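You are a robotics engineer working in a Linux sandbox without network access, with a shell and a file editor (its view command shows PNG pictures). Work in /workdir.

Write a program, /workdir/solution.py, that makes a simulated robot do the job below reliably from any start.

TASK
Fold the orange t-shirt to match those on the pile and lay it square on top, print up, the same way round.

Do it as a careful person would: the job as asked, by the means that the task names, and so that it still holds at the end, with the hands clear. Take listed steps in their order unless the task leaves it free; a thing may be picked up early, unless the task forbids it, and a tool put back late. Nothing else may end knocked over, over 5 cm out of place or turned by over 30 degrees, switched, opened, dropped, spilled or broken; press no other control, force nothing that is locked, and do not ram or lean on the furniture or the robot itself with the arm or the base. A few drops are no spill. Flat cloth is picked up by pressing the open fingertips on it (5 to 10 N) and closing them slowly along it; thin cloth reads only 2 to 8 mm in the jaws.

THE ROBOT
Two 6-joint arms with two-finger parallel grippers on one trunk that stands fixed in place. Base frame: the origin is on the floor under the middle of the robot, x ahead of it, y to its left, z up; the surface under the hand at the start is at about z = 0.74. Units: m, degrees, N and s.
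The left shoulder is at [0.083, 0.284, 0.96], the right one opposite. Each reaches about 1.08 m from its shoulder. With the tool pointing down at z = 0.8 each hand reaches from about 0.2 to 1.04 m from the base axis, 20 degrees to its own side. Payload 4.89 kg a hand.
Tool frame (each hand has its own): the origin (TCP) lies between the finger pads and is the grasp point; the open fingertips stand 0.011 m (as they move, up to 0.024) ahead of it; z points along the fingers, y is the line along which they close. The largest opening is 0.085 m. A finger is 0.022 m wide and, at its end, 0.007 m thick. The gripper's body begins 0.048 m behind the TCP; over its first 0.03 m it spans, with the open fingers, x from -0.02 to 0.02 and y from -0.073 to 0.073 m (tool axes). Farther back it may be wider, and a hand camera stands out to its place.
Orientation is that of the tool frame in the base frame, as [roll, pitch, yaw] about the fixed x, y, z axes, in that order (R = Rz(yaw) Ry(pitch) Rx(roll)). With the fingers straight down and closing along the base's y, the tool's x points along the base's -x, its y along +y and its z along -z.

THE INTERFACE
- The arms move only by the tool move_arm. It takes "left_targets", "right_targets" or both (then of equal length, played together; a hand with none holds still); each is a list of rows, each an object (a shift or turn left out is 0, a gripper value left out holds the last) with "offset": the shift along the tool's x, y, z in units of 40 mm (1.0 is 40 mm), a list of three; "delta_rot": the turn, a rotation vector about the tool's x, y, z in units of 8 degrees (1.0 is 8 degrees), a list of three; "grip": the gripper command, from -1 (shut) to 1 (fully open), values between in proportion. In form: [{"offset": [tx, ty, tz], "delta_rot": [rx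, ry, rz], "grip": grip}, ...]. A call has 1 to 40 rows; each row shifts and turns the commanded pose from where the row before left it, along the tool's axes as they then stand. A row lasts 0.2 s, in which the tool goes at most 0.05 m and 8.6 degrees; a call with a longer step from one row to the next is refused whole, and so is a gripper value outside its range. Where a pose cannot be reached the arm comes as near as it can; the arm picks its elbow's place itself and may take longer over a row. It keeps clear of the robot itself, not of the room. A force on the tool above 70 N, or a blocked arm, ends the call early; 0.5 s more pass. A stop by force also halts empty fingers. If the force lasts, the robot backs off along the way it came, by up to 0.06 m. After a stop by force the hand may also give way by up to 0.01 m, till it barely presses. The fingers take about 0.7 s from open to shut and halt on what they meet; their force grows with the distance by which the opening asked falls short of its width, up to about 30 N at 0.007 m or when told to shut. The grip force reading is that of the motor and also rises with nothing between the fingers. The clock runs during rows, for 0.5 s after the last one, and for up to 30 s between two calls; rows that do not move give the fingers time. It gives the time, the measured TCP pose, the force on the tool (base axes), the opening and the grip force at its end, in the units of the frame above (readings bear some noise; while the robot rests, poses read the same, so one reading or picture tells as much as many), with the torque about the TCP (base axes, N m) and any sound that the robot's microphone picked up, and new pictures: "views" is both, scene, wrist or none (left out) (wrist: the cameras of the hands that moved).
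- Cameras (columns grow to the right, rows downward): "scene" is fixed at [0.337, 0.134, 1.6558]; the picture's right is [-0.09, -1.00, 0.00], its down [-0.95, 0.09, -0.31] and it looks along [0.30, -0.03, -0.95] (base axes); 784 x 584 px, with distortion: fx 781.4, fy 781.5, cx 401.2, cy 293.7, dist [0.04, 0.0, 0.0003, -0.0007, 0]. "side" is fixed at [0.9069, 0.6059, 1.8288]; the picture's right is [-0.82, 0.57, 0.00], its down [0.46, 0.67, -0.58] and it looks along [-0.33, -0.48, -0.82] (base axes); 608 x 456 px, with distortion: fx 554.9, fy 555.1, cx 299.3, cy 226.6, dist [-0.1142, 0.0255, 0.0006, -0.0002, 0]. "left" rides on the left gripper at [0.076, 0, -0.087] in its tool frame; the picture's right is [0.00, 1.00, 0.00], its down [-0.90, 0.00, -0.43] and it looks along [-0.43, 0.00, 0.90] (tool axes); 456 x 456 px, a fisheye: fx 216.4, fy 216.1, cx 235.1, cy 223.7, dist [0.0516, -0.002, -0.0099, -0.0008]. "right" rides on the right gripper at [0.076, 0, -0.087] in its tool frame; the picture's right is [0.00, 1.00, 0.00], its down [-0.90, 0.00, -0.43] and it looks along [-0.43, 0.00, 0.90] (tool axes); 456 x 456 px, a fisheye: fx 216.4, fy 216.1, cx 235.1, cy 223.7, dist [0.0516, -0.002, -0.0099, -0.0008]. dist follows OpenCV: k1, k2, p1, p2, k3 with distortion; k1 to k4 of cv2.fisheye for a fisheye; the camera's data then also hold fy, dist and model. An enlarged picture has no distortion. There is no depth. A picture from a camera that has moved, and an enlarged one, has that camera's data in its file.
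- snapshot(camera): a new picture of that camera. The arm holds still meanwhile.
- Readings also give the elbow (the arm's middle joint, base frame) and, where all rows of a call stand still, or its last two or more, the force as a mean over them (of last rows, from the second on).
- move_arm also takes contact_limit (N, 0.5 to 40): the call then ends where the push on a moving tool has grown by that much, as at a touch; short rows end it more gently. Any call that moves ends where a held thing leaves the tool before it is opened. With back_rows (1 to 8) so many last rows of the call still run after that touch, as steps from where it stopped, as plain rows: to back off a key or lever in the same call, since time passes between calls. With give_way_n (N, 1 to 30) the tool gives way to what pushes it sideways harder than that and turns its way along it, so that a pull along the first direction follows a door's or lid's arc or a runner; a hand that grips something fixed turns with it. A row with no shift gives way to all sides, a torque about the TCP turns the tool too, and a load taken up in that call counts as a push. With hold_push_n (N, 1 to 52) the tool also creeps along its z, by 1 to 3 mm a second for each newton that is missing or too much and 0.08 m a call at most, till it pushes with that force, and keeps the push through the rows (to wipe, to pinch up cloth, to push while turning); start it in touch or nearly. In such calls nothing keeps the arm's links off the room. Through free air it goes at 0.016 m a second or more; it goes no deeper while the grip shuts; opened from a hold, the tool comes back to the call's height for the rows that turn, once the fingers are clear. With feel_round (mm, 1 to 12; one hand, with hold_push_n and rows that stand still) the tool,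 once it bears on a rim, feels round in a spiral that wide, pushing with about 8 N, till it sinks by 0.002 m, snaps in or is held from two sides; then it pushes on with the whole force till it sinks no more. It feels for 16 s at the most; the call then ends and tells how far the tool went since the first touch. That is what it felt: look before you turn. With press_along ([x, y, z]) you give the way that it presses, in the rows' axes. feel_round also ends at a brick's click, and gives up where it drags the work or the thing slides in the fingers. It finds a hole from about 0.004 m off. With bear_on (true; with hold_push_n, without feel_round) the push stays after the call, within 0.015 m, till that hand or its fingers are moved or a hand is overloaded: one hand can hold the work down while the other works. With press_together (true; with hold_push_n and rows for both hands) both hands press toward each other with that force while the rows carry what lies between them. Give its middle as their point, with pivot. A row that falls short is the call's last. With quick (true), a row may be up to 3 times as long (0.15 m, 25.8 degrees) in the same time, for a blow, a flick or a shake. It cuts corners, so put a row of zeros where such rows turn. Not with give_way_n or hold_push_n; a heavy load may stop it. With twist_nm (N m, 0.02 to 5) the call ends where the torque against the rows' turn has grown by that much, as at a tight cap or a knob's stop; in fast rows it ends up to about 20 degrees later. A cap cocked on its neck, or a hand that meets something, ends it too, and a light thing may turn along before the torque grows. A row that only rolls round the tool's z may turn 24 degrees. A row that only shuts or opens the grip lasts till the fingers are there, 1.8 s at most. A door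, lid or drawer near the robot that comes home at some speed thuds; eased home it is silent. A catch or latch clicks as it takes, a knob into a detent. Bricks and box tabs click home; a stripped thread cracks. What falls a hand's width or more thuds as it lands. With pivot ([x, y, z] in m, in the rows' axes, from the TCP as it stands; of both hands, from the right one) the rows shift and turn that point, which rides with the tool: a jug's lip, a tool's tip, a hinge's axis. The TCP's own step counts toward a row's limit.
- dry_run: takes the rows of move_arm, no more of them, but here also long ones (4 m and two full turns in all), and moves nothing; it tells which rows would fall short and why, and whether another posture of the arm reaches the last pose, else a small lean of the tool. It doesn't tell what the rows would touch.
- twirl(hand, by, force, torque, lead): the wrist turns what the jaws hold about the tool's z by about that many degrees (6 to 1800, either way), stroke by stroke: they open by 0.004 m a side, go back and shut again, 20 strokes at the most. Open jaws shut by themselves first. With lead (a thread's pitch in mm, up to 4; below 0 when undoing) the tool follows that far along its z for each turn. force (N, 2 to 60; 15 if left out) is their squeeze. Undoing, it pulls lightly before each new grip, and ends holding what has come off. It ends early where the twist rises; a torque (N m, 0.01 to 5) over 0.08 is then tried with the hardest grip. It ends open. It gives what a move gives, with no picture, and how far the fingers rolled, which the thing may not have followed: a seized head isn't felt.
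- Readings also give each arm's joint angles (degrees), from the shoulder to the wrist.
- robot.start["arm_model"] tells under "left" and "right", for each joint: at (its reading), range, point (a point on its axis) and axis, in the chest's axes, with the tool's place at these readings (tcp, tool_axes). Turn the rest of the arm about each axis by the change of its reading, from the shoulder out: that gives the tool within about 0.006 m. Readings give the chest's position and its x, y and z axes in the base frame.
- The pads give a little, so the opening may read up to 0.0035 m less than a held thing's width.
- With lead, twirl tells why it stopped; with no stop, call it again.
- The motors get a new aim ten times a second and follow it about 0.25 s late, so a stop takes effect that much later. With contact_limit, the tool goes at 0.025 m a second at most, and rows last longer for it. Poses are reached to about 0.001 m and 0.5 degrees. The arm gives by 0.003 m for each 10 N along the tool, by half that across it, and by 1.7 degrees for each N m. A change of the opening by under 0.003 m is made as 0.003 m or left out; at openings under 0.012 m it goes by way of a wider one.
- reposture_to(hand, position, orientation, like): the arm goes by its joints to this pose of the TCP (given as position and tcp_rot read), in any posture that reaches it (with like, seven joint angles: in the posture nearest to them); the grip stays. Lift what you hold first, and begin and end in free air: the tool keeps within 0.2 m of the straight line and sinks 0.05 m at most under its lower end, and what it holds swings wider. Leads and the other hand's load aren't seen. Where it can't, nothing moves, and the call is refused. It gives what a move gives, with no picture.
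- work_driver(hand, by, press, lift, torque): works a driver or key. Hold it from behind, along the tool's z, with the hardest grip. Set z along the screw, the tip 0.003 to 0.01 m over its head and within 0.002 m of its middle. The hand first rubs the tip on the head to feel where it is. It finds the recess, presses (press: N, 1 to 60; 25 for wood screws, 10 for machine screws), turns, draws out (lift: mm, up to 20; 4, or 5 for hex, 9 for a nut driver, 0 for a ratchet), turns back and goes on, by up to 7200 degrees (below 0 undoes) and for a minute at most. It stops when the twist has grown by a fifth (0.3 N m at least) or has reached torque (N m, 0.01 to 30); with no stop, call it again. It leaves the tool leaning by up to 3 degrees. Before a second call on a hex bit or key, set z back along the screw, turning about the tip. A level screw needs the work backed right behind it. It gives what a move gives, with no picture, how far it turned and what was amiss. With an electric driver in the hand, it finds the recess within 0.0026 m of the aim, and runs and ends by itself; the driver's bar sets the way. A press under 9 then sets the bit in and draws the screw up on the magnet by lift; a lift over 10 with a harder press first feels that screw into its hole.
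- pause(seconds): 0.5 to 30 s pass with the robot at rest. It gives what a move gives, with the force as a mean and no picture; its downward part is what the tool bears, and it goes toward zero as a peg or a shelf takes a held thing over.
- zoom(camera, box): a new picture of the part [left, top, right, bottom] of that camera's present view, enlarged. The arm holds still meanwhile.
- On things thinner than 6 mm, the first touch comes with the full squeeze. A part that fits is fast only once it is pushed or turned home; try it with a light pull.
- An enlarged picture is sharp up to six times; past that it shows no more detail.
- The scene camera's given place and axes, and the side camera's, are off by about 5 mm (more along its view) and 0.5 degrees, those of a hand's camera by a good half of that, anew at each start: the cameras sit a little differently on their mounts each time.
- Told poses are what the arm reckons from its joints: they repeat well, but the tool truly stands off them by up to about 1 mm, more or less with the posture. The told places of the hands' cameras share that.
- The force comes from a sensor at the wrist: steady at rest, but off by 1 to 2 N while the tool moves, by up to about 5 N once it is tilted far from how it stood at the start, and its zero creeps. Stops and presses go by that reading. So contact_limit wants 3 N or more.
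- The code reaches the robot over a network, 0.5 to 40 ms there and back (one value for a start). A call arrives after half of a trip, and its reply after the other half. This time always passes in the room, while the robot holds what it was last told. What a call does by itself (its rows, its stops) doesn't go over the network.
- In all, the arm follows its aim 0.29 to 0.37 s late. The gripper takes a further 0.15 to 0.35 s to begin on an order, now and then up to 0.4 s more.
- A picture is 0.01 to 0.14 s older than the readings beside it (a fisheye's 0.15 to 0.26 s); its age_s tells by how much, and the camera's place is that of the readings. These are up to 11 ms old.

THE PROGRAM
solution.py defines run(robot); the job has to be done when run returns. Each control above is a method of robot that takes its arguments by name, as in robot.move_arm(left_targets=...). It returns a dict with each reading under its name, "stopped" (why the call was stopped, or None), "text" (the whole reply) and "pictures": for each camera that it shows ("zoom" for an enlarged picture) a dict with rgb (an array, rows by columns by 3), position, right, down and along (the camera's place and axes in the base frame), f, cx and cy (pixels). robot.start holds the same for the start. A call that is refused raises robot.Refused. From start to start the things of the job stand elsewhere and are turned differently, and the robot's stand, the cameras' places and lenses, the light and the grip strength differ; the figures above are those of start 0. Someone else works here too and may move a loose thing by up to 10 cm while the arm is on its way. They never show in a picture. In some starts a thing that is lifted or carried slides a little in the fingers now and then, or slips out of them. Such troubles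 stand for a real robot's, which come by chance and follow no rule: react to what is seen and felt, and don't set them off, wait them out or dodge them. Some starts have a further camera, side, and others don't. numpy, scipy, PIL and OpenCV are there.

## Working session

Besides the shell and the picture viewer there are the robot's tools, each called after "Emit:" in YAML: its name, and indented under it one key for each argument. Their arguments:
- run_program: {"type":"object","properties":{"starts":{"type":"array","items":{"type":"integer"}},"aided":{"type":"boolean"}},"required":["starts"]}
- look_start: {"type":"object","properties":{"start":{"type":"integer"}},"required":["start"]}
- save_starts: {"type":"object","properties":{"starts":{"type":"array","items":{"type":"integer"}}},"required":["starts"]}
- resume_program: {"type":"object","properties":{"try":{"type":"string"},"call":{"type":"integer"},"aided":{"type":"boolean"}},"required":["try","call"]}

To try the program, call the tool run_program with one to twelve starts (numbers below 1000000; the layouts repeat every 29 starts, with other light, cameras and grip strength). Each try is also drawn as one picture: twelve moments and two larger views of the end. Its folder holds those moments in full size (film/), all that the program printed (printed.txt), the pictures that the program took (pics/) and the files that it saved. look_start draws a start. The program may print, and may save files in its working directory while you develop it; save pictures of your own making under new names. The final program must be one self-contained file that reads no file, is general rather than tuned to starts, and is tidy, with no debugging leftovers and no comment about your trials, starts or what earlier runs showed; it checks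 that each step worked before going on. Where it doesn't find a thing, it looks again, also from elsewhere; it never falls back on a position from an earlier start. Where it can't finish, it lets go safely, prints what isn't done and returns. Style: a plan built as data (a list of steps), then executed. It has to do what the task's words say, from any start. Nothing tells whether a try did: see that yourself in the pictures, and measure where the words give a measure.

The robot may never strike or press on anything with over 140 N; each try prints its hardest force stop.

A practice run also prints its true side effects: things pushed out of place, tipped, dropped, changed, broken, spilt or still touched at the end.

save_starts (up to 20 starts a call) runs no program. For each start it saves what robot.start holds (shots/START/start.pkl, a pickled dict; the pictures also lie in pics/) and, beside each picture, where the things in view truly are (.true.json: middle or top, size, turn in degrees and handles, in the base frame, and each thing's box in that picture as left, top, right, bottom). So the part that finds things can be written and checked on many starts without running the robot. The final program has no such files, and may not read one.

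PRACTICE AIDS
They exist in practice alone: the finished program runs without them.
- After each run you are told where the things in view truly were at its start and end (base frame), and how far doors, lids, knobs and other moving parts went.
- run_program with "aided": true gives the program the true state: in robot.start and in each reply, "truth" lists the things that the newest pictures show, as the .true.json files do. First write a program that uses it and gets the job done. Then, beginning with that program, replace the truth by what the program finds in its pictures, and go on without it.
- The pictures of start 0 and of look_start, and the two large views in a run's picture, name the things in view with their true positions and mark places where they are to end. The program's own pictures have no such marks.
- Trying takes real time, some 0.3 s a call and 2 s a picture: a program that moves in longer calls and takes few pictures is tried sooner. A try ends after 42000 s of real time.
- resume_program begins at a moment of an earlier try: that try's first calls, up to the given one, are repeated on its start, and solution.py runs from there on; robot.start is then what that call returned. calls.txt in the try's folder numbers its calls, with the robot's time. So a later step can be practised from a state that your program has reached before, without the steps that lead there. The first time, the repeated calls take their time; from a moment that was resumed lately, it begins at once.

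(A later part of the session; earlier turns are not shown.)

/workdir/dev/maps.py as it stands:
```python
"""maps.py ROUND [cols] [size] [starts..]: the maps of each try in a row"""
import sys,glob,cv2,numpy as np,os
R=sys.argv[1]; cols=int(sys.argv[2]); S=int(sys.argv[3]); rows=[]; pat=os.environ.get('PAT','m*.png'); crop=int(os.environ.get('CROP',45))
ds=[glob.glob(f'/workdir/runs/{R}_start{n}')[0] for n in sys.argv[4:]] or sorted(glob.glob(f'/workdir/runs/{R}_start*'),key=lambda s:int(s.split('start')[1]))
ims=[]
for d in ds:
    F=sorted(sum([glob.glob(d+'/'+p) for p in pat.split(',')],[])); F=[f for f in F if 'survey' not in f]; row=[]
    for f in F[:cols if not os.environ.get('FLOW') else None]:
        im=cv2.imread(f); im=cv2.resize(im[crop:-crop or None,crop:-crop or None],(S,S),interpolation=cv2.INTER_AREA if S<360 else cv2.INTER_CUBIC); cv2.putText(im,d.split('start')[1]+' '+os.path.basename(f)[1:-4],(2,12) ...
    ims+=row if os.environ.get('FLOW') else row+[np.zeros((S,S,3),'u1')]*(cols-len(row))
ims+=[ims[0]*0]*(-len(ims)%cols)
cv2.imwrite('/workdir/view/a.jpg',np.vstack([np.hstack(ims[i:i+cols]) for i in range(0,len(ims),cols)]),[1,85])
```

Emit:
run_program:
  starts: [0,4,5,6,9,13,16,19,21,24,26,28]
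  aided: true

```text
start 0: the program ran to its end; ended at 166 s after 100 calls; force stops 0; side effects: none; picture: runs/011_start0/film.png
truly, at the start (base frame, m): orange t-shirt middle [0.629, 0.073, 0.766], its own corners (two of the hem, then the upper outer ends) [[0.57, 0.067, 0.746], [0.609, 0.104, 0.742], [0.629, 0.038, 0.741], [0.67, 0.213, 0.747]], the middle of its top edge [0.679, 0.098, 0.742], 21% lying open; folded orange t-shirt middle [0.668, -0.303, 0.792], turned -117.0 degrees; folded orange t-shirt middle [0.674, -0.298, 0.771], turned -116.0 degrees; folded orange t-shirt middle [0.667, -0.3, 0.75], turned -118.0 degrees
truly, at the end (base frame, m): orange t-shirt middle [0.681, 0.2, 0.746], its own corners (two of the hem, then the upper outer ends) [[0.958, 0.271, 0.742], [0.84, -0.012, 0.75], [0.49, -0.001, 0.741], [0.712, 0.45, 0.743]], the middle of its top edge [0.504, 0.277, 0.742], 84% lying open
Couldn't see that it lies flat: the shirt doesn't lie flat.
Couldn't see that it lies flat: the shirt doesn't lie flat.
Couldn't see that it lies flat: the shirt doesn't lie flat.
Couldn't see that it lies flat: the shirt doesn't lie flat.
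Not done: see that it lies flat, fold the sleeves in, even the sides, fold the hem up, take the folded shirt, lay it on the pile, check the pile.

start 4: the program ran to its end; ended at 217 s after 117 calls; force stops 0; side effects: none; picture: runs/011_start4/film.png
truly, at the start (base frame, m): orange t-shirt middle [0.617, 0.024, 0.766], its own corners (two of the hem, then the upper outer ends) [[0.562, 0.0, 0.746], [0.588, 0.047, 0.742], [0.627, -0.009, 0.741], [0.614, 0.17, 0.747]], the middle of its top edge [0.657, 0.063, 0.742], 20% lying open; folded orange t-shirt middle [0.536, -0.309, 0.792], turned -78.0 degrees; folded orange t-shirt middle [0.542, -0.297, 0.771], turned -77.0 degrees; folded orange t-shirt middle [0.538, -0.305, 0.75], turned -79.0 degrees
truly, at the end (base frame, m): orange t-shirt middle [0.521, -0.283, 0.81], its own corners (two of the hem, then the upper outer ends) [[0.655, -0.199, 0.768], [0.677, -0.356, 0.816], [0.356, -0.305, 0.746], [0.554, -0.345, 0.809]], the middle of its top edge [0.569, -0.209, 0.848], 34% lying open; folded orange t-shirt middle [0.536, -0.309, 0.792], turned -78.0 degrees
Couldn't spread the shirt: the shirt hasn't come open.
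The shirt is folded and lies on the pile.

start 5: the program ran to its end; ended at 157 s after 100 calls; force stops 0; side effects: none; picture: runs/011_start5/film.png
truly, at the start (base frame, m): orange t-shirt middle [0.58, -0.025, 0.766], its own corners (two of the hem, then the upper outer ends) [[0.529, -0.057, 0.746], [0.548, -0.006, 0.742], [0.595, -0.057, 0.741], [0.555, 0.119, 0.747]], the middle of its top edge [0.613, 0.019, 0.742], 20% lying open; folded orange t-shirt middle [0.619, -0.285, 0.792], turned -74.0 degrees; folded orange t-shirt middle [0.624, -0.274, 0.771], turned -73.0 degrees; folded orange t-shirt middle [0.62, -0.28, 0.75], turned -75.0 degrees
truly, at the end (base frame, m): orange t-shirt middle [0.638, 0.196, 0.745], its own corners (two of the hem, then the upper outer ends) [[0.89, 0.3, 0.742], [0.851, -0.008, 0.742], [0.481, -0.034, 0.741], [0.572, 0.46, 0.741]], the middle of its top edge [0.452, 0.238, 0.742], 86% lying open
Couldn't see that it lies flat: the shirt doesn't lie flat.
Couldn't see that it lies flat: the shirt doesn't lie flat.
Couldn't see that it lies flat: the shirt doesn't lie flat.
Couldn't see that it lies flat: the shirt doesn't lie flat.
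Not done: see that it lies flat, fold the sleeves in, even the sides, fold the hem up, take the folded shirt, lay it on the pile, check the pile.

start 6: the program ran to its end; ended at 160 s after 101 calls; force stops 0; side effects: none; picture: runs/011_start6/film.png
truly, at the start (base frame, m): orange t-shirt middle [0.735, -0.163, 0.766], its own corners (two of the hem, then the upper outer ends) [[0.789, -0.138, 0.746], [0.765, -0.186, 0.742], [0.724, -0.13, 0.741], [0.743, -0.309, 0.747]], the middle of its top edge [0.696, -0.203, 0.742], 21% lying open; folded orange t-shirt middle [0.69, 0.235, 0.792], turned 64.0 degrees; folded orange t-shirt middle [0.685, 0.23, 0.771], turned 65.0 degrees; folded orange t-shirt middle [0.692, 0.232, 0.75], turned 62.0 degrees
truly, at the end (base frame, m): orange t-shirt middle [0.608, -0.239, 0.746], its own corners (two of the hem, then the upper outer ends) [[0.44, -0.465, 0.742], [0.326, -0.16, 0.751], [0.629, 0.035, 0.748], [0.77, -0.441, 0.746]], the middle of its top edge [0.783, -0.184, 0.742], 84% lying open
Couldn't see that it lies flat: the shirt doesn't lie flat.
Couldn't see that it lies flat: the shirt doesn't lie flat.
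Couldn't see that it lies flat: the shirt doesn't lie flat.
Couldn't see that it lies flat: the shirt doesn't lie flat.
Not done: see that it lies flat, fold the sleeves in, even the sides, fold the hem up, take the folded shirt, lay it on the pile, check the pile.

start 9: the program ran to its end; ended at 153 s after 98 calls; force stops 0; side effects: none; picture: runs/011_start9/film.png
truly, at the start (base frame, m): orange t-shirt middle [0.636, 0.003, 0.766], its own corners (two of the hem, then the upper outer ends) [[0.58, -0.018, 0.746], [0.609, 0.028, 0.742], [0.645, -0.031, 0.741], [0.64, 0.149, 0.747]], the middle of its top edge [0.678, 0.04, 0.742], 20% lying open; folded orange t-shirt middle [0.687, -0.28, 0.792], turned -65.0 degrees; folded orange t-shirt middle [0.69, -0.274, 0.771], turned -64.0 degrees; folded orange t-shirt middle [0.688, -0.282, 0.75], turned -67.0 degrees
truly, at the end (base frame, m): orange t-shirt middle [0.644, 0.259, 0.746], its own corners (two of the hem, then the upper outer ends) [[0.918, 0.341, 0.75], [0.816, 0.031, 0.751], [0.464, 0.055, 0.742], [0.656, 0.525, 0.742]], the middle of its top edge [0.479, 0.327, 0.742], 83% lying open
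Couldn't see that it lies flat: the shirt doesn't lie flat.
Couldn't see that it lies flat: the shirt doesn't lie flat.
Couldn't see that it lies flat: the shirt doesn't lie flat.
Couldn't see that it lies flat: the shirt doesn't lie flat.
Not done: see that it lies flat, fold the sleeves in, even the sides, fold the hem up, take the folded shirt, lay it on the pile, check the pile.

start 13: the program ran to its end; ended at 215 s after 114 calls; force stops 0; side effects: none; picture: runs/011_start13/film.png
truly, at the start (base frame, m): orange t-shirt middle [0.755, -0.04, 0.766], its own corners (two of the hem, then the upper outer ends) [[0.815, -0.031, 0.746], [0.777, -0.07, 0.742], [0.754, -0.005, 0.741], [0.72, -0.182, 0.747]], the middle of its top edge [0.707, -0.067, 0.742], 20% lying open; folded orange t-shirt middle [0.657, 0.411, 0.792], turned 86.0 degrees; folded orange t-shirt middle [0.653, 0.408, 0.771], turned 87.0 degrees; folded orange t-shirt middle [0.659, 0.416, 0.75], turned 85.0 degrees
truly, at the end (base frame, m): orange t-shirt middle [0.683, 0.451, 0.804], its own corners (two of the hem, then the upper outer ends) [[0.535, 0.361, 0.833], [0.562, 0.454, 0.826], [0.645, 0.433, 0.807], [0.831, 0.374, 0.742]], the middle of its top edge [0.685, 0.561, 0.791], 38% lying open; folded orange t-shirt middle [0.642, 0.411, 0.792], turned 90.0 degrees; folded orange t-shirt middle [0.653, 0.408, 0.771], turned 87.0 degrees; folded orange t-shirt middle [0.659, 0.416, 0.75], turned 85.0 degrees
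Couldn't spread the shirt: the shirt hasn't come open.

start 16: the program ran to its end; ended at 167 s after 100 calls; force stops 0; side effects: none; picture: runs/011_start16/film.png
truly, at the start (base frame, m): orange t-shirt middle [0.531, 0.047, 0.766], its own corners (two of the hem, then the upper outer ends) [[0.479, 0.017, 0.746], [0.499, 0.067, 0.742], [0.545, 0.015, 0.741], [0.51, 0.191, 0.747]], the middle of its top edge [0.566, 0.09, 0.742], 21% lying open; folded orange t-shirt middle [0.602, -0.209, 0.792], turned -100.0 degrees; folded orange t-shirt middle [0.607, -0.212, 0.771], turned -99.0 degrees; folded orange t-shirt middle [0.601, -0.218, 0.75], turned -102.0 degrees
truly, at the end (base frame, m): orange t-shirt middle [0.662, 0.273, 0.746], its own corners (two of the hem, then the upper outer ends) [[0.939, 0.348, 0.742], [0.816, 0.034, 0.753], [0.456, 0.092, 0.755], [0.631, 0.541, 0.745]], the middle of its top edge [0.643, 0.275, 0.742], 74% lying open
Couldn't see that it lies flat: the shirt doesn't lie flat.
Couldn't see that it lies flat: the shirt doesn't lie flat.
Couldn't see that it lies flat: the shirt doesn't lie flat.
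Couldn't see that it lies flat: the shirt doesn't lie flat.
Not done: see that it lies flat, fold the sleeves in, even the sides, fold the hem up, take the folded shirt, lay it on the pile, check the pile.

start 19: the program ran to its end; ended at 161 s after 100 calls; force stops 0; side effects: none; picture: runs/011_start19/film.png
truly, at the start (base frame, m): orange t-shirt middle [0.724, -0.078, 0.766], its own corners (two of the hem, then the upper outer ends) [[0.784, -0.075, 0.746], [0.743, -0.11, 0.742], [0.727, -0.043, 0.741], [0.675, -0.216, 0.747]], the middle of its top edge [0.673, -0.1, 0.742], 21% lying open; folded orange t-shirt middle [0.684, 0.288, 0.792], turned 83.0 degrees; folded orange t-shirt middle [0.679, 0.288, 0.771], turned 84.0 degrees; folded orange t-shirt middle [0.685, 0.295, 0.75], turned 82.0 degrees
truly, at the end (base frame, m): orange t-shirt middle [0.616, -0.207, 0.747], its own corners (two of the hem, then the upper outer ends) [[0.464, -0.436, 0.742], [0.343, -0.128, 0.745], [0.638, 0.063, 0.75], [0.817, -0.386, 0.746]], the middle of its top edge [0.615, -0.205, 0.742], 71% lying open
Couldn't see that it lies flat: the shirt doesn't lie flat.
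Couldn't see that it lies flat: the shirt doesn't lie flat.
Couldn't see that it lies flat: the shirt doesn't lie flat.
Couldn't see that it lies flat: the shirt doesn't lie flat.
Not done: see that it lies flat, fold the sleeves in, even the sides, fold the hem up, take the folded shirt, lay it on the pile, check the pile.

start 21: the program ran to its end; ended at 156 s after 99 calls; force stops 0; side effects: none; picture: runs/011_start21/film.png
truly, at the start (base frame, m): orange t-shirt middle [0.779, -0.101, 0.766], its own corners (two of the hem, then the upper outer ends) [[0.831, -0.071, 0.746], [0.811, -0.12, 0.742], [0.765, -0.069, 0.741], [0.8, -0.245, 0.747]], the middle of its top edge [0.745, -0.144, 0.742], 21% lying open; folded orange t-shirt middle [0.7, 0.32, 0.792], turned 105.0 degrees; folded orange t-shirt middle [0.695, 0.309, 0.771], turned 106.0 degrees; folded orange t-shirt middle [0.698, 0.316, 0.75], turned 103.0 degrees
truly, at the end (base frame, m): orange t-shirt middle [0.635, -0.178, 0.747], its own corners (two of the hem, then the upper outer ends) [[0.472, -0.417, 0.742], [0.357, -0.102, 0.752], [0.633, 0.081, 0.752], [0.826, -0.38, 0.741]], the middle of its top edge [0.789, -0.137, 0.742], 80% lying open
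Couldn't see that it lies flat: the shirt doesn't lie flat.
Couldn't see that it lies flat: the shirt doesn't lie flat.
Couldn't see that it lies flat: the shirt doesn't lie flat.
Couldn't see that it lies flat: the shirt doesn't lie flat.
Not done: see that it lies flat, fold the sleeves in, even the sides, fold the hem up, take the folded shirt, lay it on the pile, check the pile.

start 24: the program ran to its end; ended at 178 s after 104 calls; force stops 0; side effects: none; picture: runs/011_start24/film.png
truly, at the start (base frame, m): orange t-shirt middle [0.631, 0.002, 0.766], its own corners (two of the hem, then the upper outer ends) [[0.571, 0.003, 0.746], [0.614, 0.035, 0.742], [0.627, -0.033, 0.741], [0.688, 0.136, 0.747]], the middle of its top edge [0.683, 0.021, 0.742], 21% lying open; folded orange t-shirt middle [0.591, -0.357, 0.792], turned -76.0 degrees; folded orange t-shirt middle [0.596, -0.346, 0.771], turned -75.0 degrees; folded orange t-shirt middle [0.593, -0.353, 0.75], turned -78.0 degrees
truly, at the end (base frame, m): orange t-shirt middle [0.652, 0.115, 0.747], its own corners (two of the hem, then the upper outer ends) [[0.892, 0.228, 0.747], [0.841, -0.09, 0.75], [0.557, -0.124, 0.745], [0.571, 0.375, 0.757]], the middle of its top edge [0.502, 0.134, 0.742], 72% lying open; folded orange t-shirt middle [0.591, -0.357, 0.792], turned -76.0 degrees; folded orange t-shirt middle [0.596, -0.346, 0.771], turned -75.0 degrees
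Couldn't spread the shirt: the shirt hasn't come open.
Couldn't see that it lies flat: the shirt doesn't lie flat.
Couldn't see that it lies flat: the shirt doesn't lie flat.
Couldn't see that it lies flat: the shirt doesn't lie flat.
Not done: see that it lies flat, fold the sleeves in, even the sides, fold the hem up, take the folded shirt, lay it on the pile, check the pile.

start 26: the program ran to its end; ended at 157 s after 100 calls; force stops 0; side effects: none; picture: runs/011_start26/film.png
truly, at the start (base frame, m): orange t-shirt middle [0.556, 0.1, 0.766], its own corners (two of the hem, then the upper outer ends) [[0.51, 0.061, 0.746], [0.521, 0.114, 0.742], [0.575, 0.071, 0.741], [0.511, 0.239, 0.747]], the middle of its top edge [0.583, 0.148, 0.742], 20% lying open; folded orange t-shirt middle [0.593, -0.257, 0.792], turned -64.0 degrees; folded orange t-shirt middle [0.596, -0.251, 0.771], turned -63.0 degrees; folded orange t-shirt middle [0.594, -0.259, 0.75], turned -66.0 degrees
truly, at the end (base frame, m): orange t-shirt middle [0.655, 0.232, 0.747], its own corners (two of the hem, then the upper outer ends) [[0.93, 0.299, 0.742], [0.826, -0.005, 0.75], [0.457, 0.039, 0.741], [0.694, 0.477, 0.743]], the middle of its top edge [0.538, 0.256, 0.742], 78% lying open
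Couldn't see that it lies flat: the shirt doesn't lie flat.
Couldn't see that it lies flat: the shirt doesn't lie flat.
Couldn't see that it lies flat: the shirt doesn't lie flat.
Couldn't see that it lies flat: the shirt doesn't lie flat.
Not done: see that it lies flat, fold the sleeves in, even the sides, fold the hem up, take the folded shirt, lay it on the pile, check the pile.

start 28: the program ran to its end; ended at 167 s after 101 calls; force stops 0; side effects: none; picture: runs/011_start28/film.png
truly, at the start (base frame, m): orange t-shirt middle [0.662, 0.147, 0.766], its own corners (two of the hem, then the upper outer ends) [[0.603, 0.136, 0.746], [0.639, 0.176, 0.742], [0.665, 0.112, 0.741], [0.691, 0.29, 0.747]], the middle of its top edge [0.709, 0.176, 0.742], 20% lying open; folded orange t-shirt middle [0.653, -0.3, 0.792], turned -83.0 degrees; folded orange t-shirt middle [0.66, -0.289, 0.771], turned -82.0 degrees; folded orange t-shirt middle [0.655, -0.297, 0.75], turned -85.0 degrees
truly, at the end (base frame, m): orange t-shirt middle [0.681, 0.162, 0.746], its own corners (two of the hem, then the upper outer ends) [[0.934, 0.294, 0.742], [0.887, -0.031, 0.748], [0.533, -0.075, 0.747], [0.66, 0.412, 0.745]], the middle of its top edge [0.496, 0.195, 0.742], 83% lying open
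Couldn't see that it lies flat: the shirt doesn't lie flat.
Couldn't see that it lies flat: the shirt doesn't lie flat.
Couldn't see that it lies flat: the shirt doesn't lie flat.
Couldn't see that it lies flat: the shirt doesn't lie flat.
Not done: see that it lies flat, fold the sleeves in, even the sides, fold the hem up, take the folded shirt, lay it on the pile, check the pile.
```

```bash
cd /workdir; PAT='m*spread.png,m*pull_straight.png,m*check_flat.png' python3 dev/maps.py 011 7 235 0 5 6 9 16 19
```

```text
(no output)
```

View /workdir/view/a.jpg

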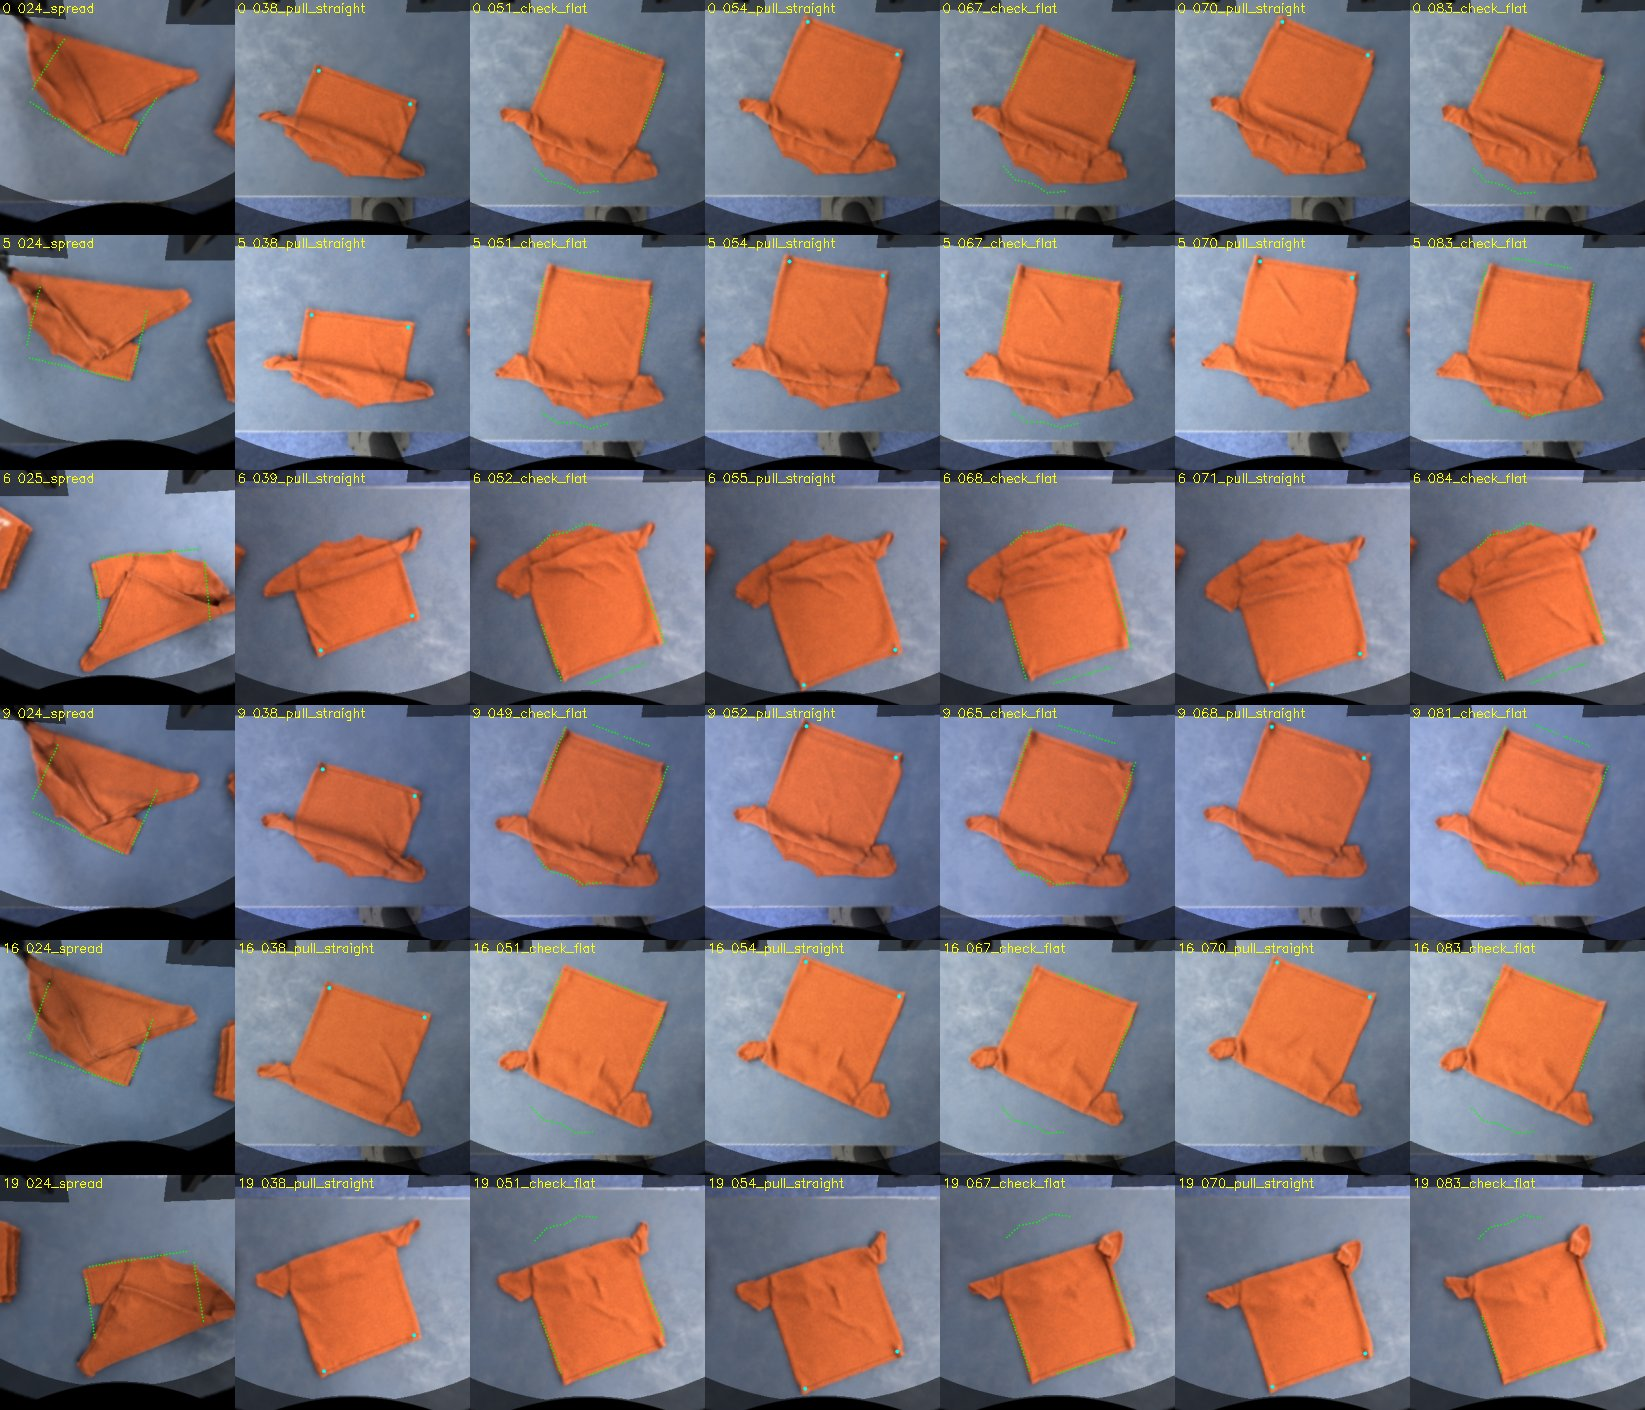

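```bash
cd /workdir && PAT='m*spread.png,m*pull_straight.png,m*check_flat.png,m*even*.png,m*bundle.png,m999*' python3 dev/maps.py 011 8 210 4 13 21 24 26 28; ls runs/011_start4/pics | grep png | tail -30 | tr '\n' ' '; sed -n '/== take_bundle/,$p' runs/011_start4/log.txt | cut -c1-200;  sed -n '/== take_bundle/,$p' runs/011_start13/log.txt | cut -c1-200
```

```text
095_scene.png 096_scene.png 097_scene.png 098_scene.png 099_right.png 101_left.png 103_scene.png 104_scene.png 105_scene.png 106_left.png 106_right.png 106_scene.png 107_side.png 108_left.png 108_right.png 108_scene.png 109_side.png 110_left.png 110_right.png 110_scene.png 111_side.png 112_left.png 112_right.png 112_scene.png 113_side.png 114_left.png 114_right.png 114_scene.png 115_side.png 117_right.png == take_bundle
#97 [4478] t=189.5 n=8 L [0.449, 0.518, 1.15] F[0.0, 0.0, 0.0] w85.1/0 R [0.611, -0.312, 1.074] F[-1.0, 1.0, -1.0] w85.1/0 
#98 snapshot {'camera': 'right'}
     tee [[0.491, 0.329, 0.757], [0.424, 0.168, 0.759], [0.567, 0.2, 0.755], [0.542, 0.182, 0.761]] [0.453, 0.236, 0.742] 0.781
#99 [4483] t=192.3 n=5 L [0.62, 0.196, 1.053] F[0.0, 0.0, -0.0] w85.1/0 R [0.45, -0.52, 1.15] F[-0.0, 1.0, -0.0] w85.1/0 
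#100 snapshot {'camera': 'left'}
     tee [[0.491, 0.329, 0.757], [0.424, 0.168, 0.759], [0.567, 0.2, 0.755], [0.542, 0.182, 0.761]] [0.453, 0.236, 0.742] 0.781
     area 0.0507 print 0.0000 [0.553, 0.193]
     bundle [0.115, -0.116, 0.019, 0.24]
     deep b {'left': [0.509, 0.301], 'right': [0.435, 0.142]}
#101 [4488] t=194.7 n=8 L [0.5, 0.305, 0.872] F[0.0, -1.0, -0.0] w60.5/0 R [0.424, 0.144, 0.871] F[-1.0, 1.0, -0.0] w60.0/0 
#102 [4507] t=196.2 n=4 L [0.5, 0.305, 0.763] F[-0.0, 1.0, 5.0] w60.8/1 R [0.425, 0.146, 0.764] F[-1.0, -1.0, 6.0] w60.5/1 
#103 [4551] t=197.7 n=4 L [0.518, 0.298, 0.769] F[-3.0, 1.0, 12.0] w18.9/2 R [0.444, 0.14, 0.769] F[-2.0, 1.0, 14.0] w18.9/3 
#104 [4608] t=199.5 n=2 L [0.52, 0.298, 0.77] F[2.0, -0.0, 8.0] w6.7/23 R [0.444, 0.14, 0.771] F[-1.0, 1.0, 10.0] w6.4/23 
== stack
#106 [4670] t=202.2 n=10 L [0.684, 0.238, 1.073] F[0.0, 0.0, -1.0] w4.8/37 R [0.627, 0.075, 1.072] F[-0.0, 0.0, -1.0] w6.1/21 
#108 [4738] t=205.7 n=14 L [0.351, -0.263, 1.069] F[1.0, 0.0, -0.0] w4.8/37 R [0.387, -0.434, 1.073] F[-0.0, 2.0, -1.0] w6.1/21 
#110 [4779] t=207.3 n=4 L [0.45, -0.241, 0.972] F[-1.0, -0.0, -0.0] w4.8/37 R [0.486, -0.414, 0.971] F[-0.0, 1.0, -0.0] w6.1/21 
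#112 [4839] t=209.2 n=6 L [0.611, -0.208, 0.85] F[-1.0, 0.0, 0.0] w4.8/37 R [0.647, -0.379, 0.849] F[-1.0, 0.0, 0.0] w6.1/21 
#114 [4890] t=211.4 n=3 L [0.611, -0.208, 0.939] F[0.0, 0.0, -0.0] w60.5/0 R [0.647, -0.379, 0.939] F[-1.0, 0.0, -1.0] w60.0/0 
== check_stack
#115 [4920] t=214.1 n=10 L [0.449, 0.519, 1.153] F[0.0, 0.0, 0.0] w85.1/0 R [0.61, -0.313, 1.073] F[-0.0, 0.0, -0.0] w84.8/0 
#116 snapshot {'camera': 'right'}
     tee [[0.655, -0.199, 0.768], [0.677, -0.356, 0.816], [0.356, -0.305, 0.746], [0.554, -0.345, 0.809]] [0.569, -0.209, 0.848] 0.859
#117 [4925] t=216.6 n=4 L [0.45, 0.521, 1.15] F[0.0, -0.0, 0.0] w85.1/0 R [0.45, -0.52, 1.15] F[-0.0, 1.0, -0.0] w84.8/0 
== take_bundle
#98 [4398] t=186.1 n=7 L [0.734, 0.412, 1.076] F[-0.0, 1.0, 0.0] w84.8/0 R [0.45, -0.52, 1.15] F[0.0, 0.0, -1.0] w85.2/0 
#99 snapshot {'camera': 'left'}
     tee [[0.767, -0.098, 0.75], [0.737, -0.019, 0.747], [0.689, -0.033, 0.752], [0.674, -0.034, 0.761]] [0.788, -0.071, 0.743] 0.799
#100 [4403] t=188.6 n=8 L [0.45, 0.519, 1.15] F[-0.0, 1.0, -1.0] w84.8/0 R [0.771, -0.05, 1.053] F[0.0, 0.0, -0.0] w85.2/0 
#101 snapshot {'camera': 'right'}
     tee [[0.767, -0.098, 0.75], [0.737, -0.019, 0.747], [0.689, -0.033, 0.752], [0.674, -0.034, 0.761]] [0.788, -0.071, 0.743] 0.799
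     area 0.0499 print 0.0000 [0.671, -0.055]
     bundle [0.11, -0.118, 0.028, 0.252]
     deep c {'left': [0.755, 0.033], 'right': [0.751, -0.139]}
#102 [4407] t=191.0 n=7 L [0.756, 0.034, 0.869] F[-0.0, 1.0, 0.0] w60.1/0 R [0.751, -0.14, 0.872] F[0.0, 0.0, -0.0] w60.5/0 
#103 [4422] t=192.4 n=3 L [0.755, 0.033, 0.774] F[0.0, 0.0, 1.0] w60.1/0 R [0.751, -0.139, 0.774] F[0.0, 0.0, 1.0] w60.5/1 
#104 [4686] t=201.5 n=7 L [0.755, 0.033, 0.771] F[-0.0, 0.0, 10.0] w4.8/41 R [0.751, -0.138, 0.773] F[2.0, 0.0, 11.0] w6.8/10 
== stack
#106 [4748] t=204.2 n=10 L [0.567, 0.031, 1.063] F[-0.0, 1.0, -2.0] w4.4/40 R [0.567, -0.141, 1.062] F[1.0, 0.0, -1.0] w5.6/6 
#108 [4830] t=207.7 n=13 L [0.833, 0.488, 1.069] F[0.0, 1.0, 0.0] w4.4/40 R [0.809, 0.303, 1.06] F[1.0, 1.0, 1.0] w5.6/5 
#110 [4893] t=210.1 n=4 L [0.735, 0.494, 0.964] F[-0.0, 1.0, -1.0] w4.4/41 R [0.715, 0.314, 0.962] F[1.0, 0.0, 0.0] w5.6/6 
#112 [4944] t=212.1 n=6 L [0.565, 0.506, 0.843] F[1.0, 1.0, 1.0] w4.4/41 R [0.553, 0.335, 0.842] F[1.0, -0.0, 0.0] w5.6/7 
#114 [4999] t=215.3 n=3 L [0.564, 0.505, 0.932] F[-1.0, 1.0, -0.0] w60.1/0 R [0.545, 0.322, 0.932] F[0.0, 0.0, -1.0] w60.5/0 
== check_stack
cut
```

View /workdir/view/a.jpg

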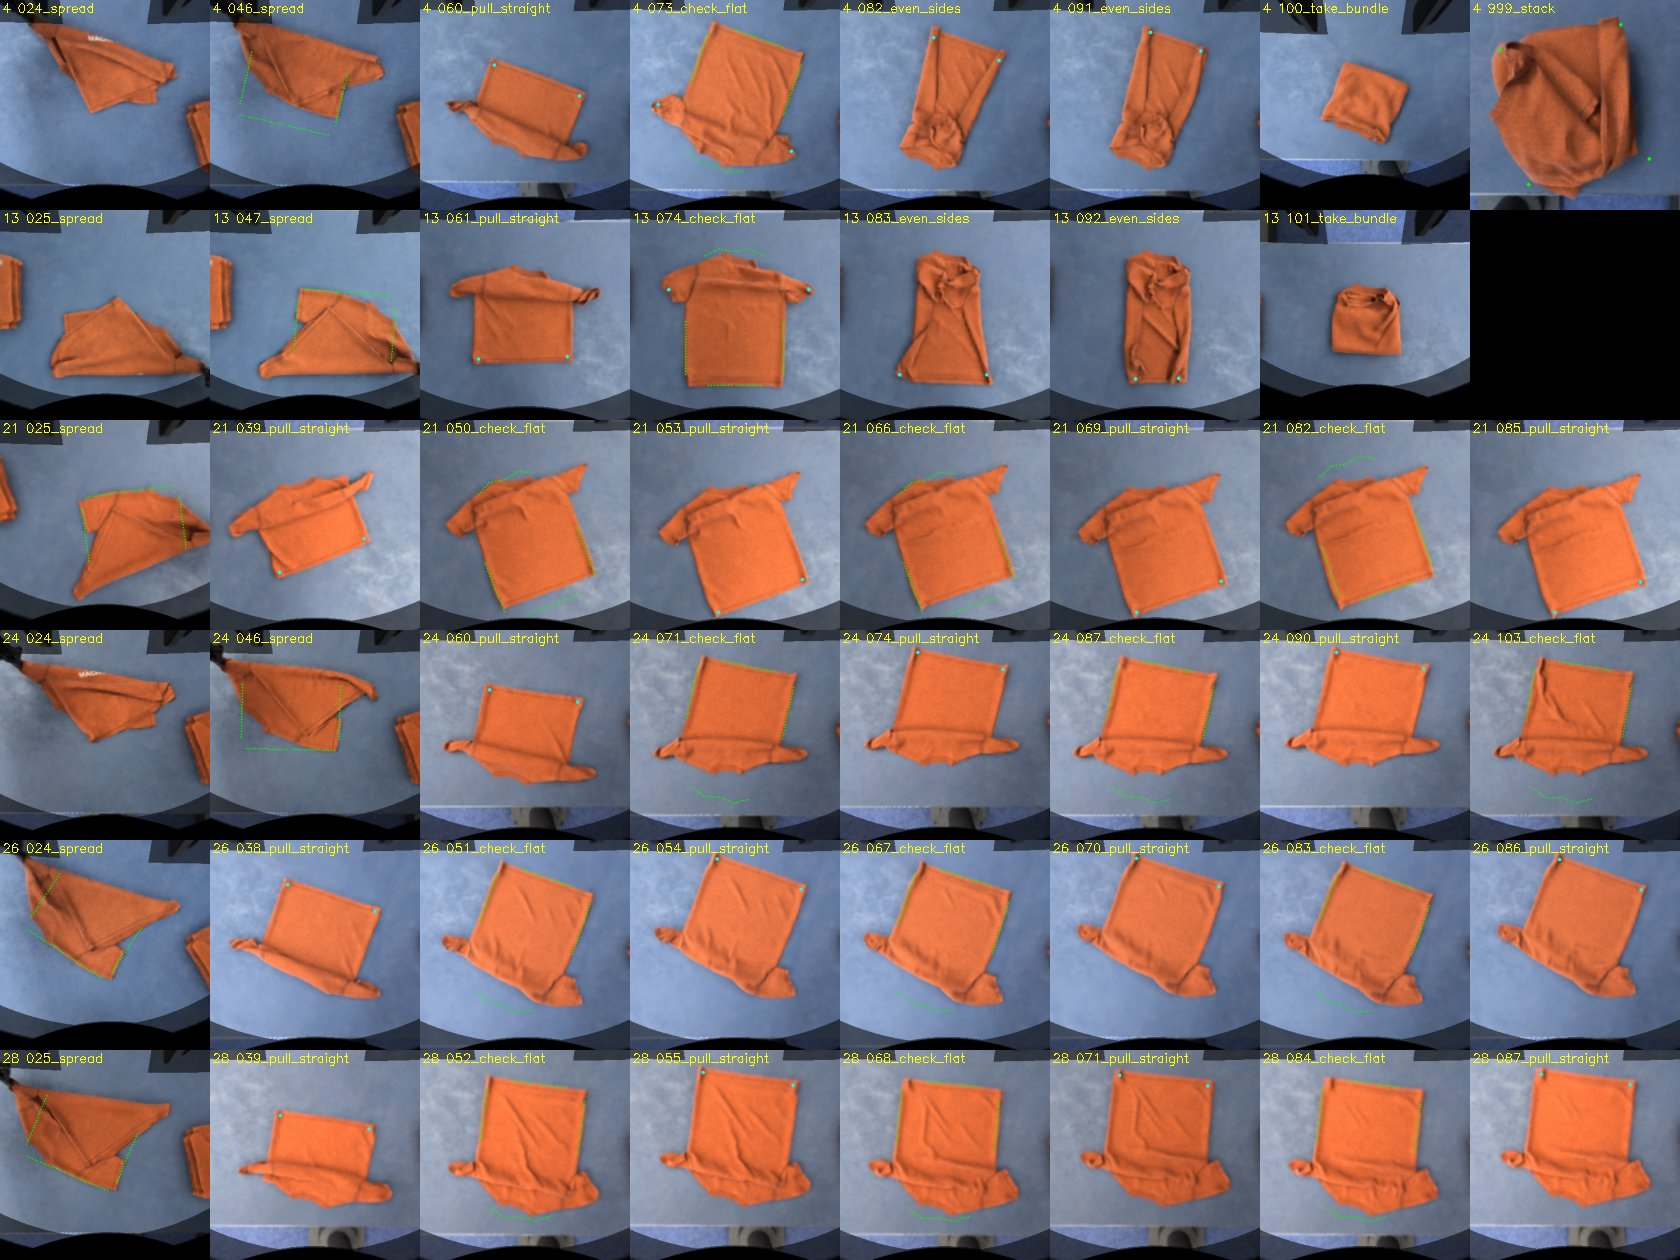

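```bash
cd /workdir && for n in 0 4 5 6 9 13 16 19 21 24 26 28; do echo -n "$n:$(ls runs/011_start$n/pics | grep -c side.png) "; done; echo; sed -n '/== lay_out/,/== check_flat/p' runs/011_start4/log.txt | head -24 | cut -c1-170; ls runs/011_start4/pics | grep side.png | tr '\n' ' '; cat dev/mont.py | head -30
```

```text
0:26 4:16 5:26 6:26 9:25 13:16 16:26 19:26 21:25 24:20 26:26 28:26 
== lay_out
#51 [3121] t=102.4 n=11 L [0.926, 0.306, 1.153] F[-1.0, -1.0, -2.0] w3.2/10 R [0.773, -0.134, 1.154] F[-0.0, 1.0, -0.0] w2.9/37 
#53 [3168] t=104.0 n=2 L [0.932, 0.321, 1.152] F[-1.0, -3.0, -1.0] w3.5/12 R [0.768, -0.147, 1.154] F[0.0, 2.0, -1.0] w2.9/37 stopped in row 1 (right hand): the force on 
#55 [3274] t=107.8 n=15 L [0.627, 0.424, 0.78] F[-1.0, -1.0, 0.0] w3.2/10 R [0.462, -0.027, 0.781] F[0.0, 1.0, -0.0] w2.9/37 
#57 [3339] t=109.7 n=3 L [0.627, 0.423, 0.869] F[0.0, 0.0, -0.0] w35.2/0 R [0.462, -0.027, 0.871] F[0.0, 0.0, -0.0] w34.7/0 
== pull_straight
#59 [3356] t=111.8 n=7 L [0.693, 0.17, 1.173] F[0.0, 1.0, 0.0] w85.1/0 R [0.45, -0.519, 1.151] F[0.0, 1.0, -1.0] w85.1/0 
#60 snapshot {'camera': 'left'}
     tee [[0.781, 0.292, 0.742], [0.663, -0.029, 0.742], [0.472, -0.036, 0.749], [0.624, 0.426, 0.755]] [0.473, 0.224, 0.742] 0.782
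     area 0.0959 print 0.0000 [0.591, 0.165]
     bites {'left': ([0.754, 0.276], -20), 'right': ([0.648, -0.015], -20)}
#61 [3363] t=115.0 n=7 L [0.755, 0.276, 0.873] F[0.0, -0.0, -0.0] w35.5/0 R [0.648, -0.016, 0.872] F[-0.0, 0.0, -0.0] w35.2/0 
#63 [3447] t=118.3 n=5 L [0.755, 0.275, 0.766] F[0.0, -2.0, 7.0] w13.1/2 R [0.65, -0.015, 0.766] F[1.0, 3.0, 6.0] w12.8/2 
#65 [3510] t=120.1 n=2 L [0.755, 0.275, 0.766] F[-1.0, -3.0, 5.0] w4.0/11 R [0.65, -0.015, 0.767] F[1.0, 4.0, 4.0] w5.1/6 
#67 [3603] t=122.8 n=10 L [0.643, 0.324, 1.028] F[-1.0, -1.0, 0.0] w4.0/11 R [0.537, 0.036, 1.028] F[0.0, 2.0, -1.0] w4.8/4 
#69 [3670] t=125.4 n=9 L [0.91, 0.229, 0.779] F[-1.0, -2.0, 0.0] w4.0/11 R [0.804, -0.06, 0.778] F[-0.0, 3.0, -0.0] w4.8/4 
#71 [3693] t=128.0 n=3 L [0.91, 0.23, 0.869] F[0.0, 0.0, -0.0] w34.7/0 R [0.804, -0.06, 0.868] F[-0.0, 0.0, -0.0] w34.7/0 
== check_flat
000_side.png 052_side.png 054_side.png 056_side.png 058_side.png 060_side.png 064_side.png 066_side.png 068_side.png 070_side.png 072_side.png 107_side.png 109_side.png 111_side.png 113_side.png 115_side.png import pickle, numpy as np, cv2, json, sys
def mont(ims, cols, w):
    ims=[cv2.resize(i,(w,int(w*ims[0].shape[0]/ims[0].shape[1])),interpolation=cv2.INTER_AREA) for i in ims]
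    while len(ims)%cols: ims.append(ims[0]*0)
    return np.vstack([np.hstack(ims[i:i+cols]) for i in range(0,len(ims),cols)])
if __name__=='__main__':
  for name,rng in (('a',range(0,12)),('b',range(12,24)),('c',range(24,29))):
    ims=[]
    for s in rng:
        d=pickle.load(open(f'shots/{s}/start.pkl','rb'))
        im=d['pictures']['scene']['rgb'][...,::-1].copy()
        cv2.putText(im,str(s),(10,40),0,1.4,(255,255,255),2)
        ims.append(im)
        th={}
        for c in d['pictures']:
            for t in json.load(open(f'shots/{s}/pics/000_{c}.true.json'))['things']:
                th[(t['name'],tuple(t['centre']))]=t
        print(s,list(d['pictures']),d['pictures']['scene']['position'],d['pictures']['scene']['along'],d['pictures']['scene']['f'],d['pictures']['scene']['rgb'].shape,d['chest position'] if 'chest position' in d else d['text'].split('chest position')[1][:28])
        for k,t in th.items(): print('    ',t['name'],t['centre'],t.get('size'),t.get('yaw'),t.get('lies_open'),t.get('foot_top_z'))
    cv2.imwrite(f'view/starts_{name}.jpg',mont(ims,4,450))
```

```bash
cd /workdir && cat > dev/pics.py <<'E'
"""pics.py cols size half ROUND_startN:NNN_cam[,NNN_cam..] ...: pictures cropped round the biggest orange patch"""
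import sys,cv2,numpy as np
cols,S,H=map(int,sys.argv[1:4]); ims=[]
for a in sys.argv[4:]:
  d,fs=a.split(':')
  for f in fs.split(','):
    f=f if '_' in f else f'{int(f):03d}_side'
    im=cv2.imread(f'/workdir/runs/{d}/pics/{f}.png'); m=(im[...,2].astype(int)-im[...,0]>45).astype('u1'); n,l,st,c=cv2.connectedComponentsWithStats(m); k=1+np.argmax(st[1:,4]); x,y=st[k,0]+st[k,2]/2,st[k,1]+st[k,3]/2
    o=cv2.resize(cv2.getRectSubPix(im,(2*H,2*H),(float(x),float(y))),(S,S),interpolation=cv2.INTER_CUBIC); cv2.putText(o,d.split('start')[1]+' '+f,(2,13),0,.45,(0,255,255),1); ims.append(o)
ims+=[ims[0]*0]*(-len(ims)%cols)
cv2.imwrite('/workdir/view/a.jpg',np.vstack([np.hstack(ims[i:i+cols]) for i in range(0,len(ims),cols)]),[1,85])
E
ls runs/011_start{5,16,13}/pics | grep side.png | tr '\n' ' '; python3 dev/pics.py 5 340 150 011_start4:54,56,58,68,70,107,109,111,113,115 011_start5:32,34,46,48,62 011_start16:32,34,46,48,62
```

```text
000_side.png 053_side.png 055_side.png 057_side.png 059_side.png 061_side.png 065_side.png 067_side.png 069_side.png 071_side.png 073_side.png 107_side.png 109_side.png 111_side.png 113_side.png 115_side.png 000_side.png 031_side.png 033_side.png 035_side.png 037_side.png 039_side.png 043_side.png 045_side.png 047_side.png 049_side.png 051_side.png 060_side.png 062_side.png 064_side.png 066_side.png 068_side.png 077_side.png 079_side.png 081_side.png 083_side.png 085_side.png 093_side.png 095_side.png 097_side.png 099_side.png 101_side.png 000_side.png 030_side.png 032_side.png 034_side.png 036_side.png 038_side.png 042_side.png 044_side.png 046_side.png 048_side.png 050_side.png 059_side.png 061_side.png 063_side.png 065_side.png 067_side.png 076_side.png 078_side.png 080_side.png 082_side.png 084_side.png 093_side.png 095_side.png 097_side.png 099_side.png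 101_side.png [ WARN:0@0.272] global loadsave.cpp:275 findDecoder imread_('/workdir/runs/011_start5/pics/062_side.png'): can't open/read file: check file path/integrity
Traceback (most recent call last):
  File "/workdir/dev/pics.py", line 8, in <module>
    im=cv2.imread(f'/workdir/runs/{d}/pics/{f}.png'); m=(im[...,2].astype(int)-im[...,0]>45).astype('u1'); n,l,st,c=cv2.connectedComponentsWithStats(m); k=1+np.argmax(st[1:,4]); x,y=st[k,0]+st[k,2]/2,st[k,1]+st[k,3]/2
                                                         ~~^^^^^^^
TypeError: 'NoneType' object is not subscriptable
```

View /workdir/view/a.jpg

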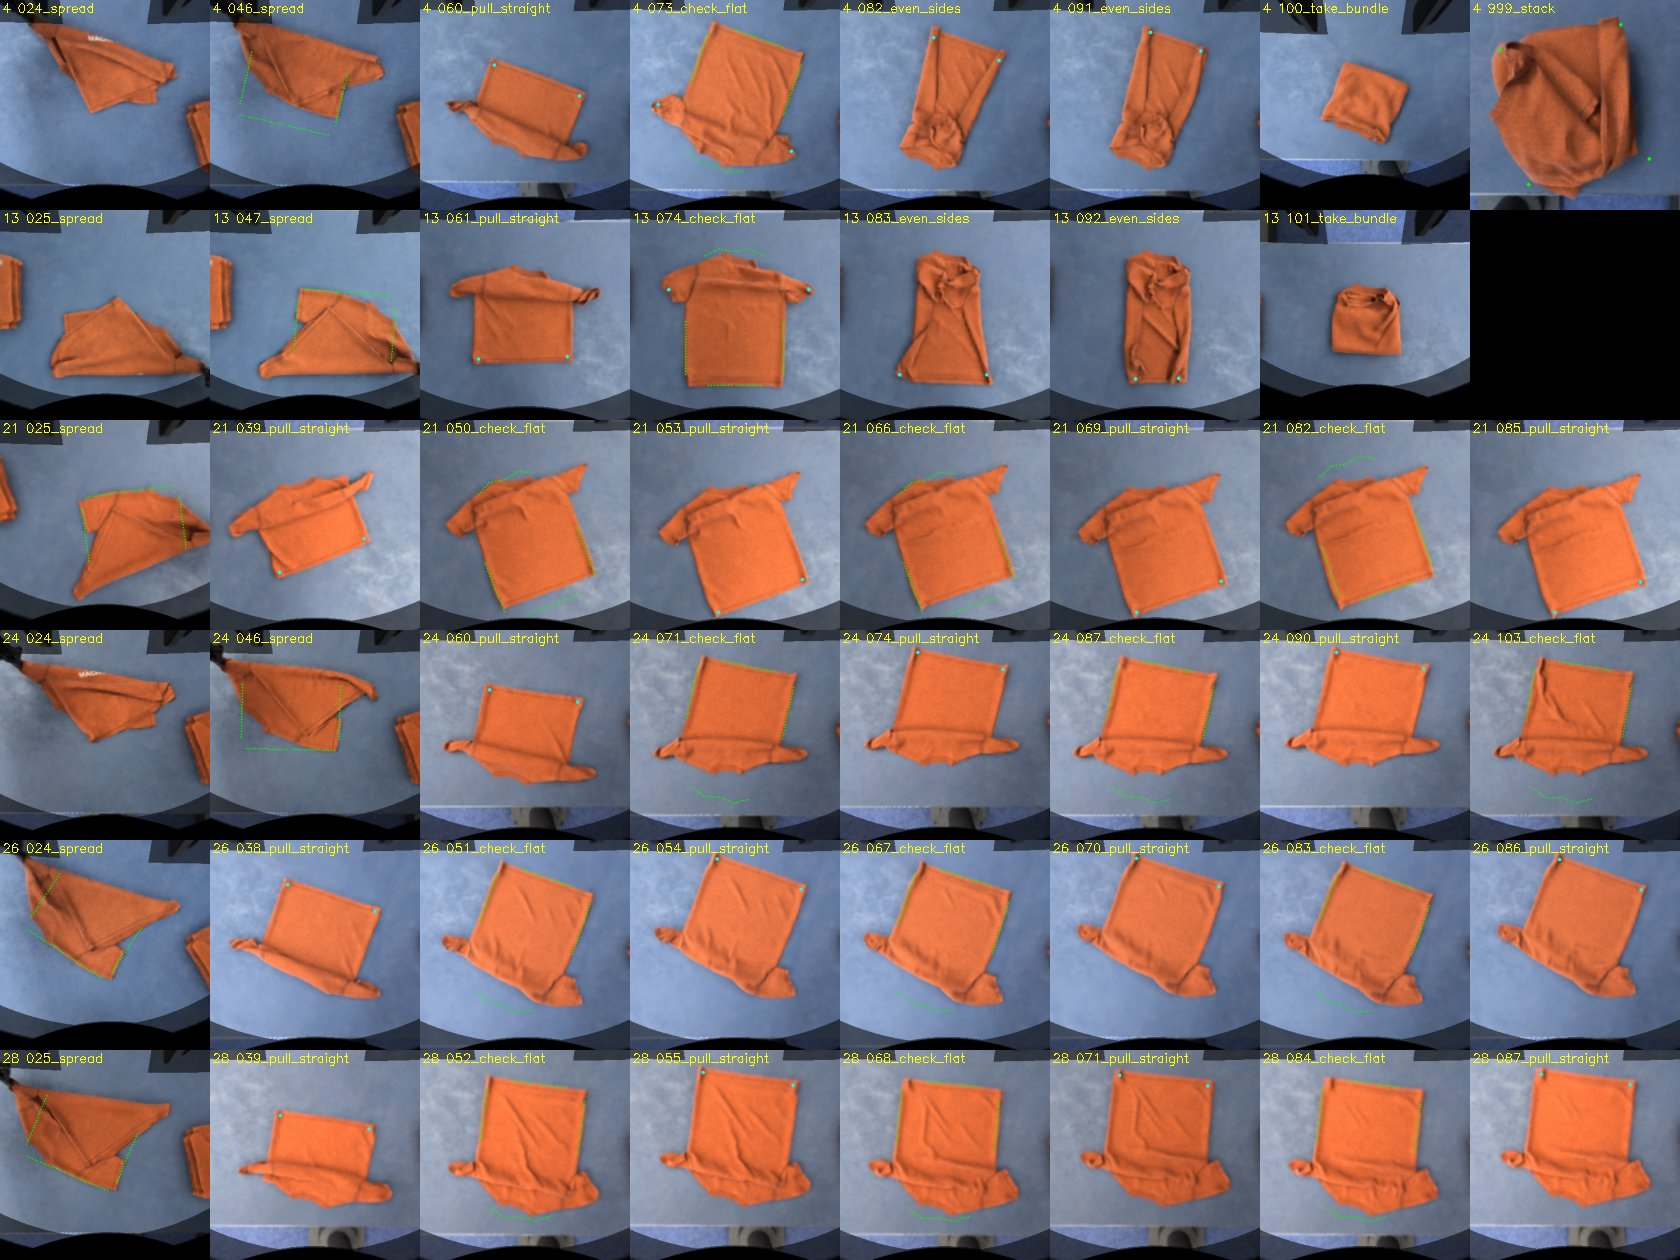

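```bash
cd /workdir && python3 dev/pics.py 5 330 140 011_start4:54,56,58,68,70,107,109,111,113,115 011_start5:32,34,46,48,63 011_start16:33,35,47,49,64
```

```text
(no output)
```

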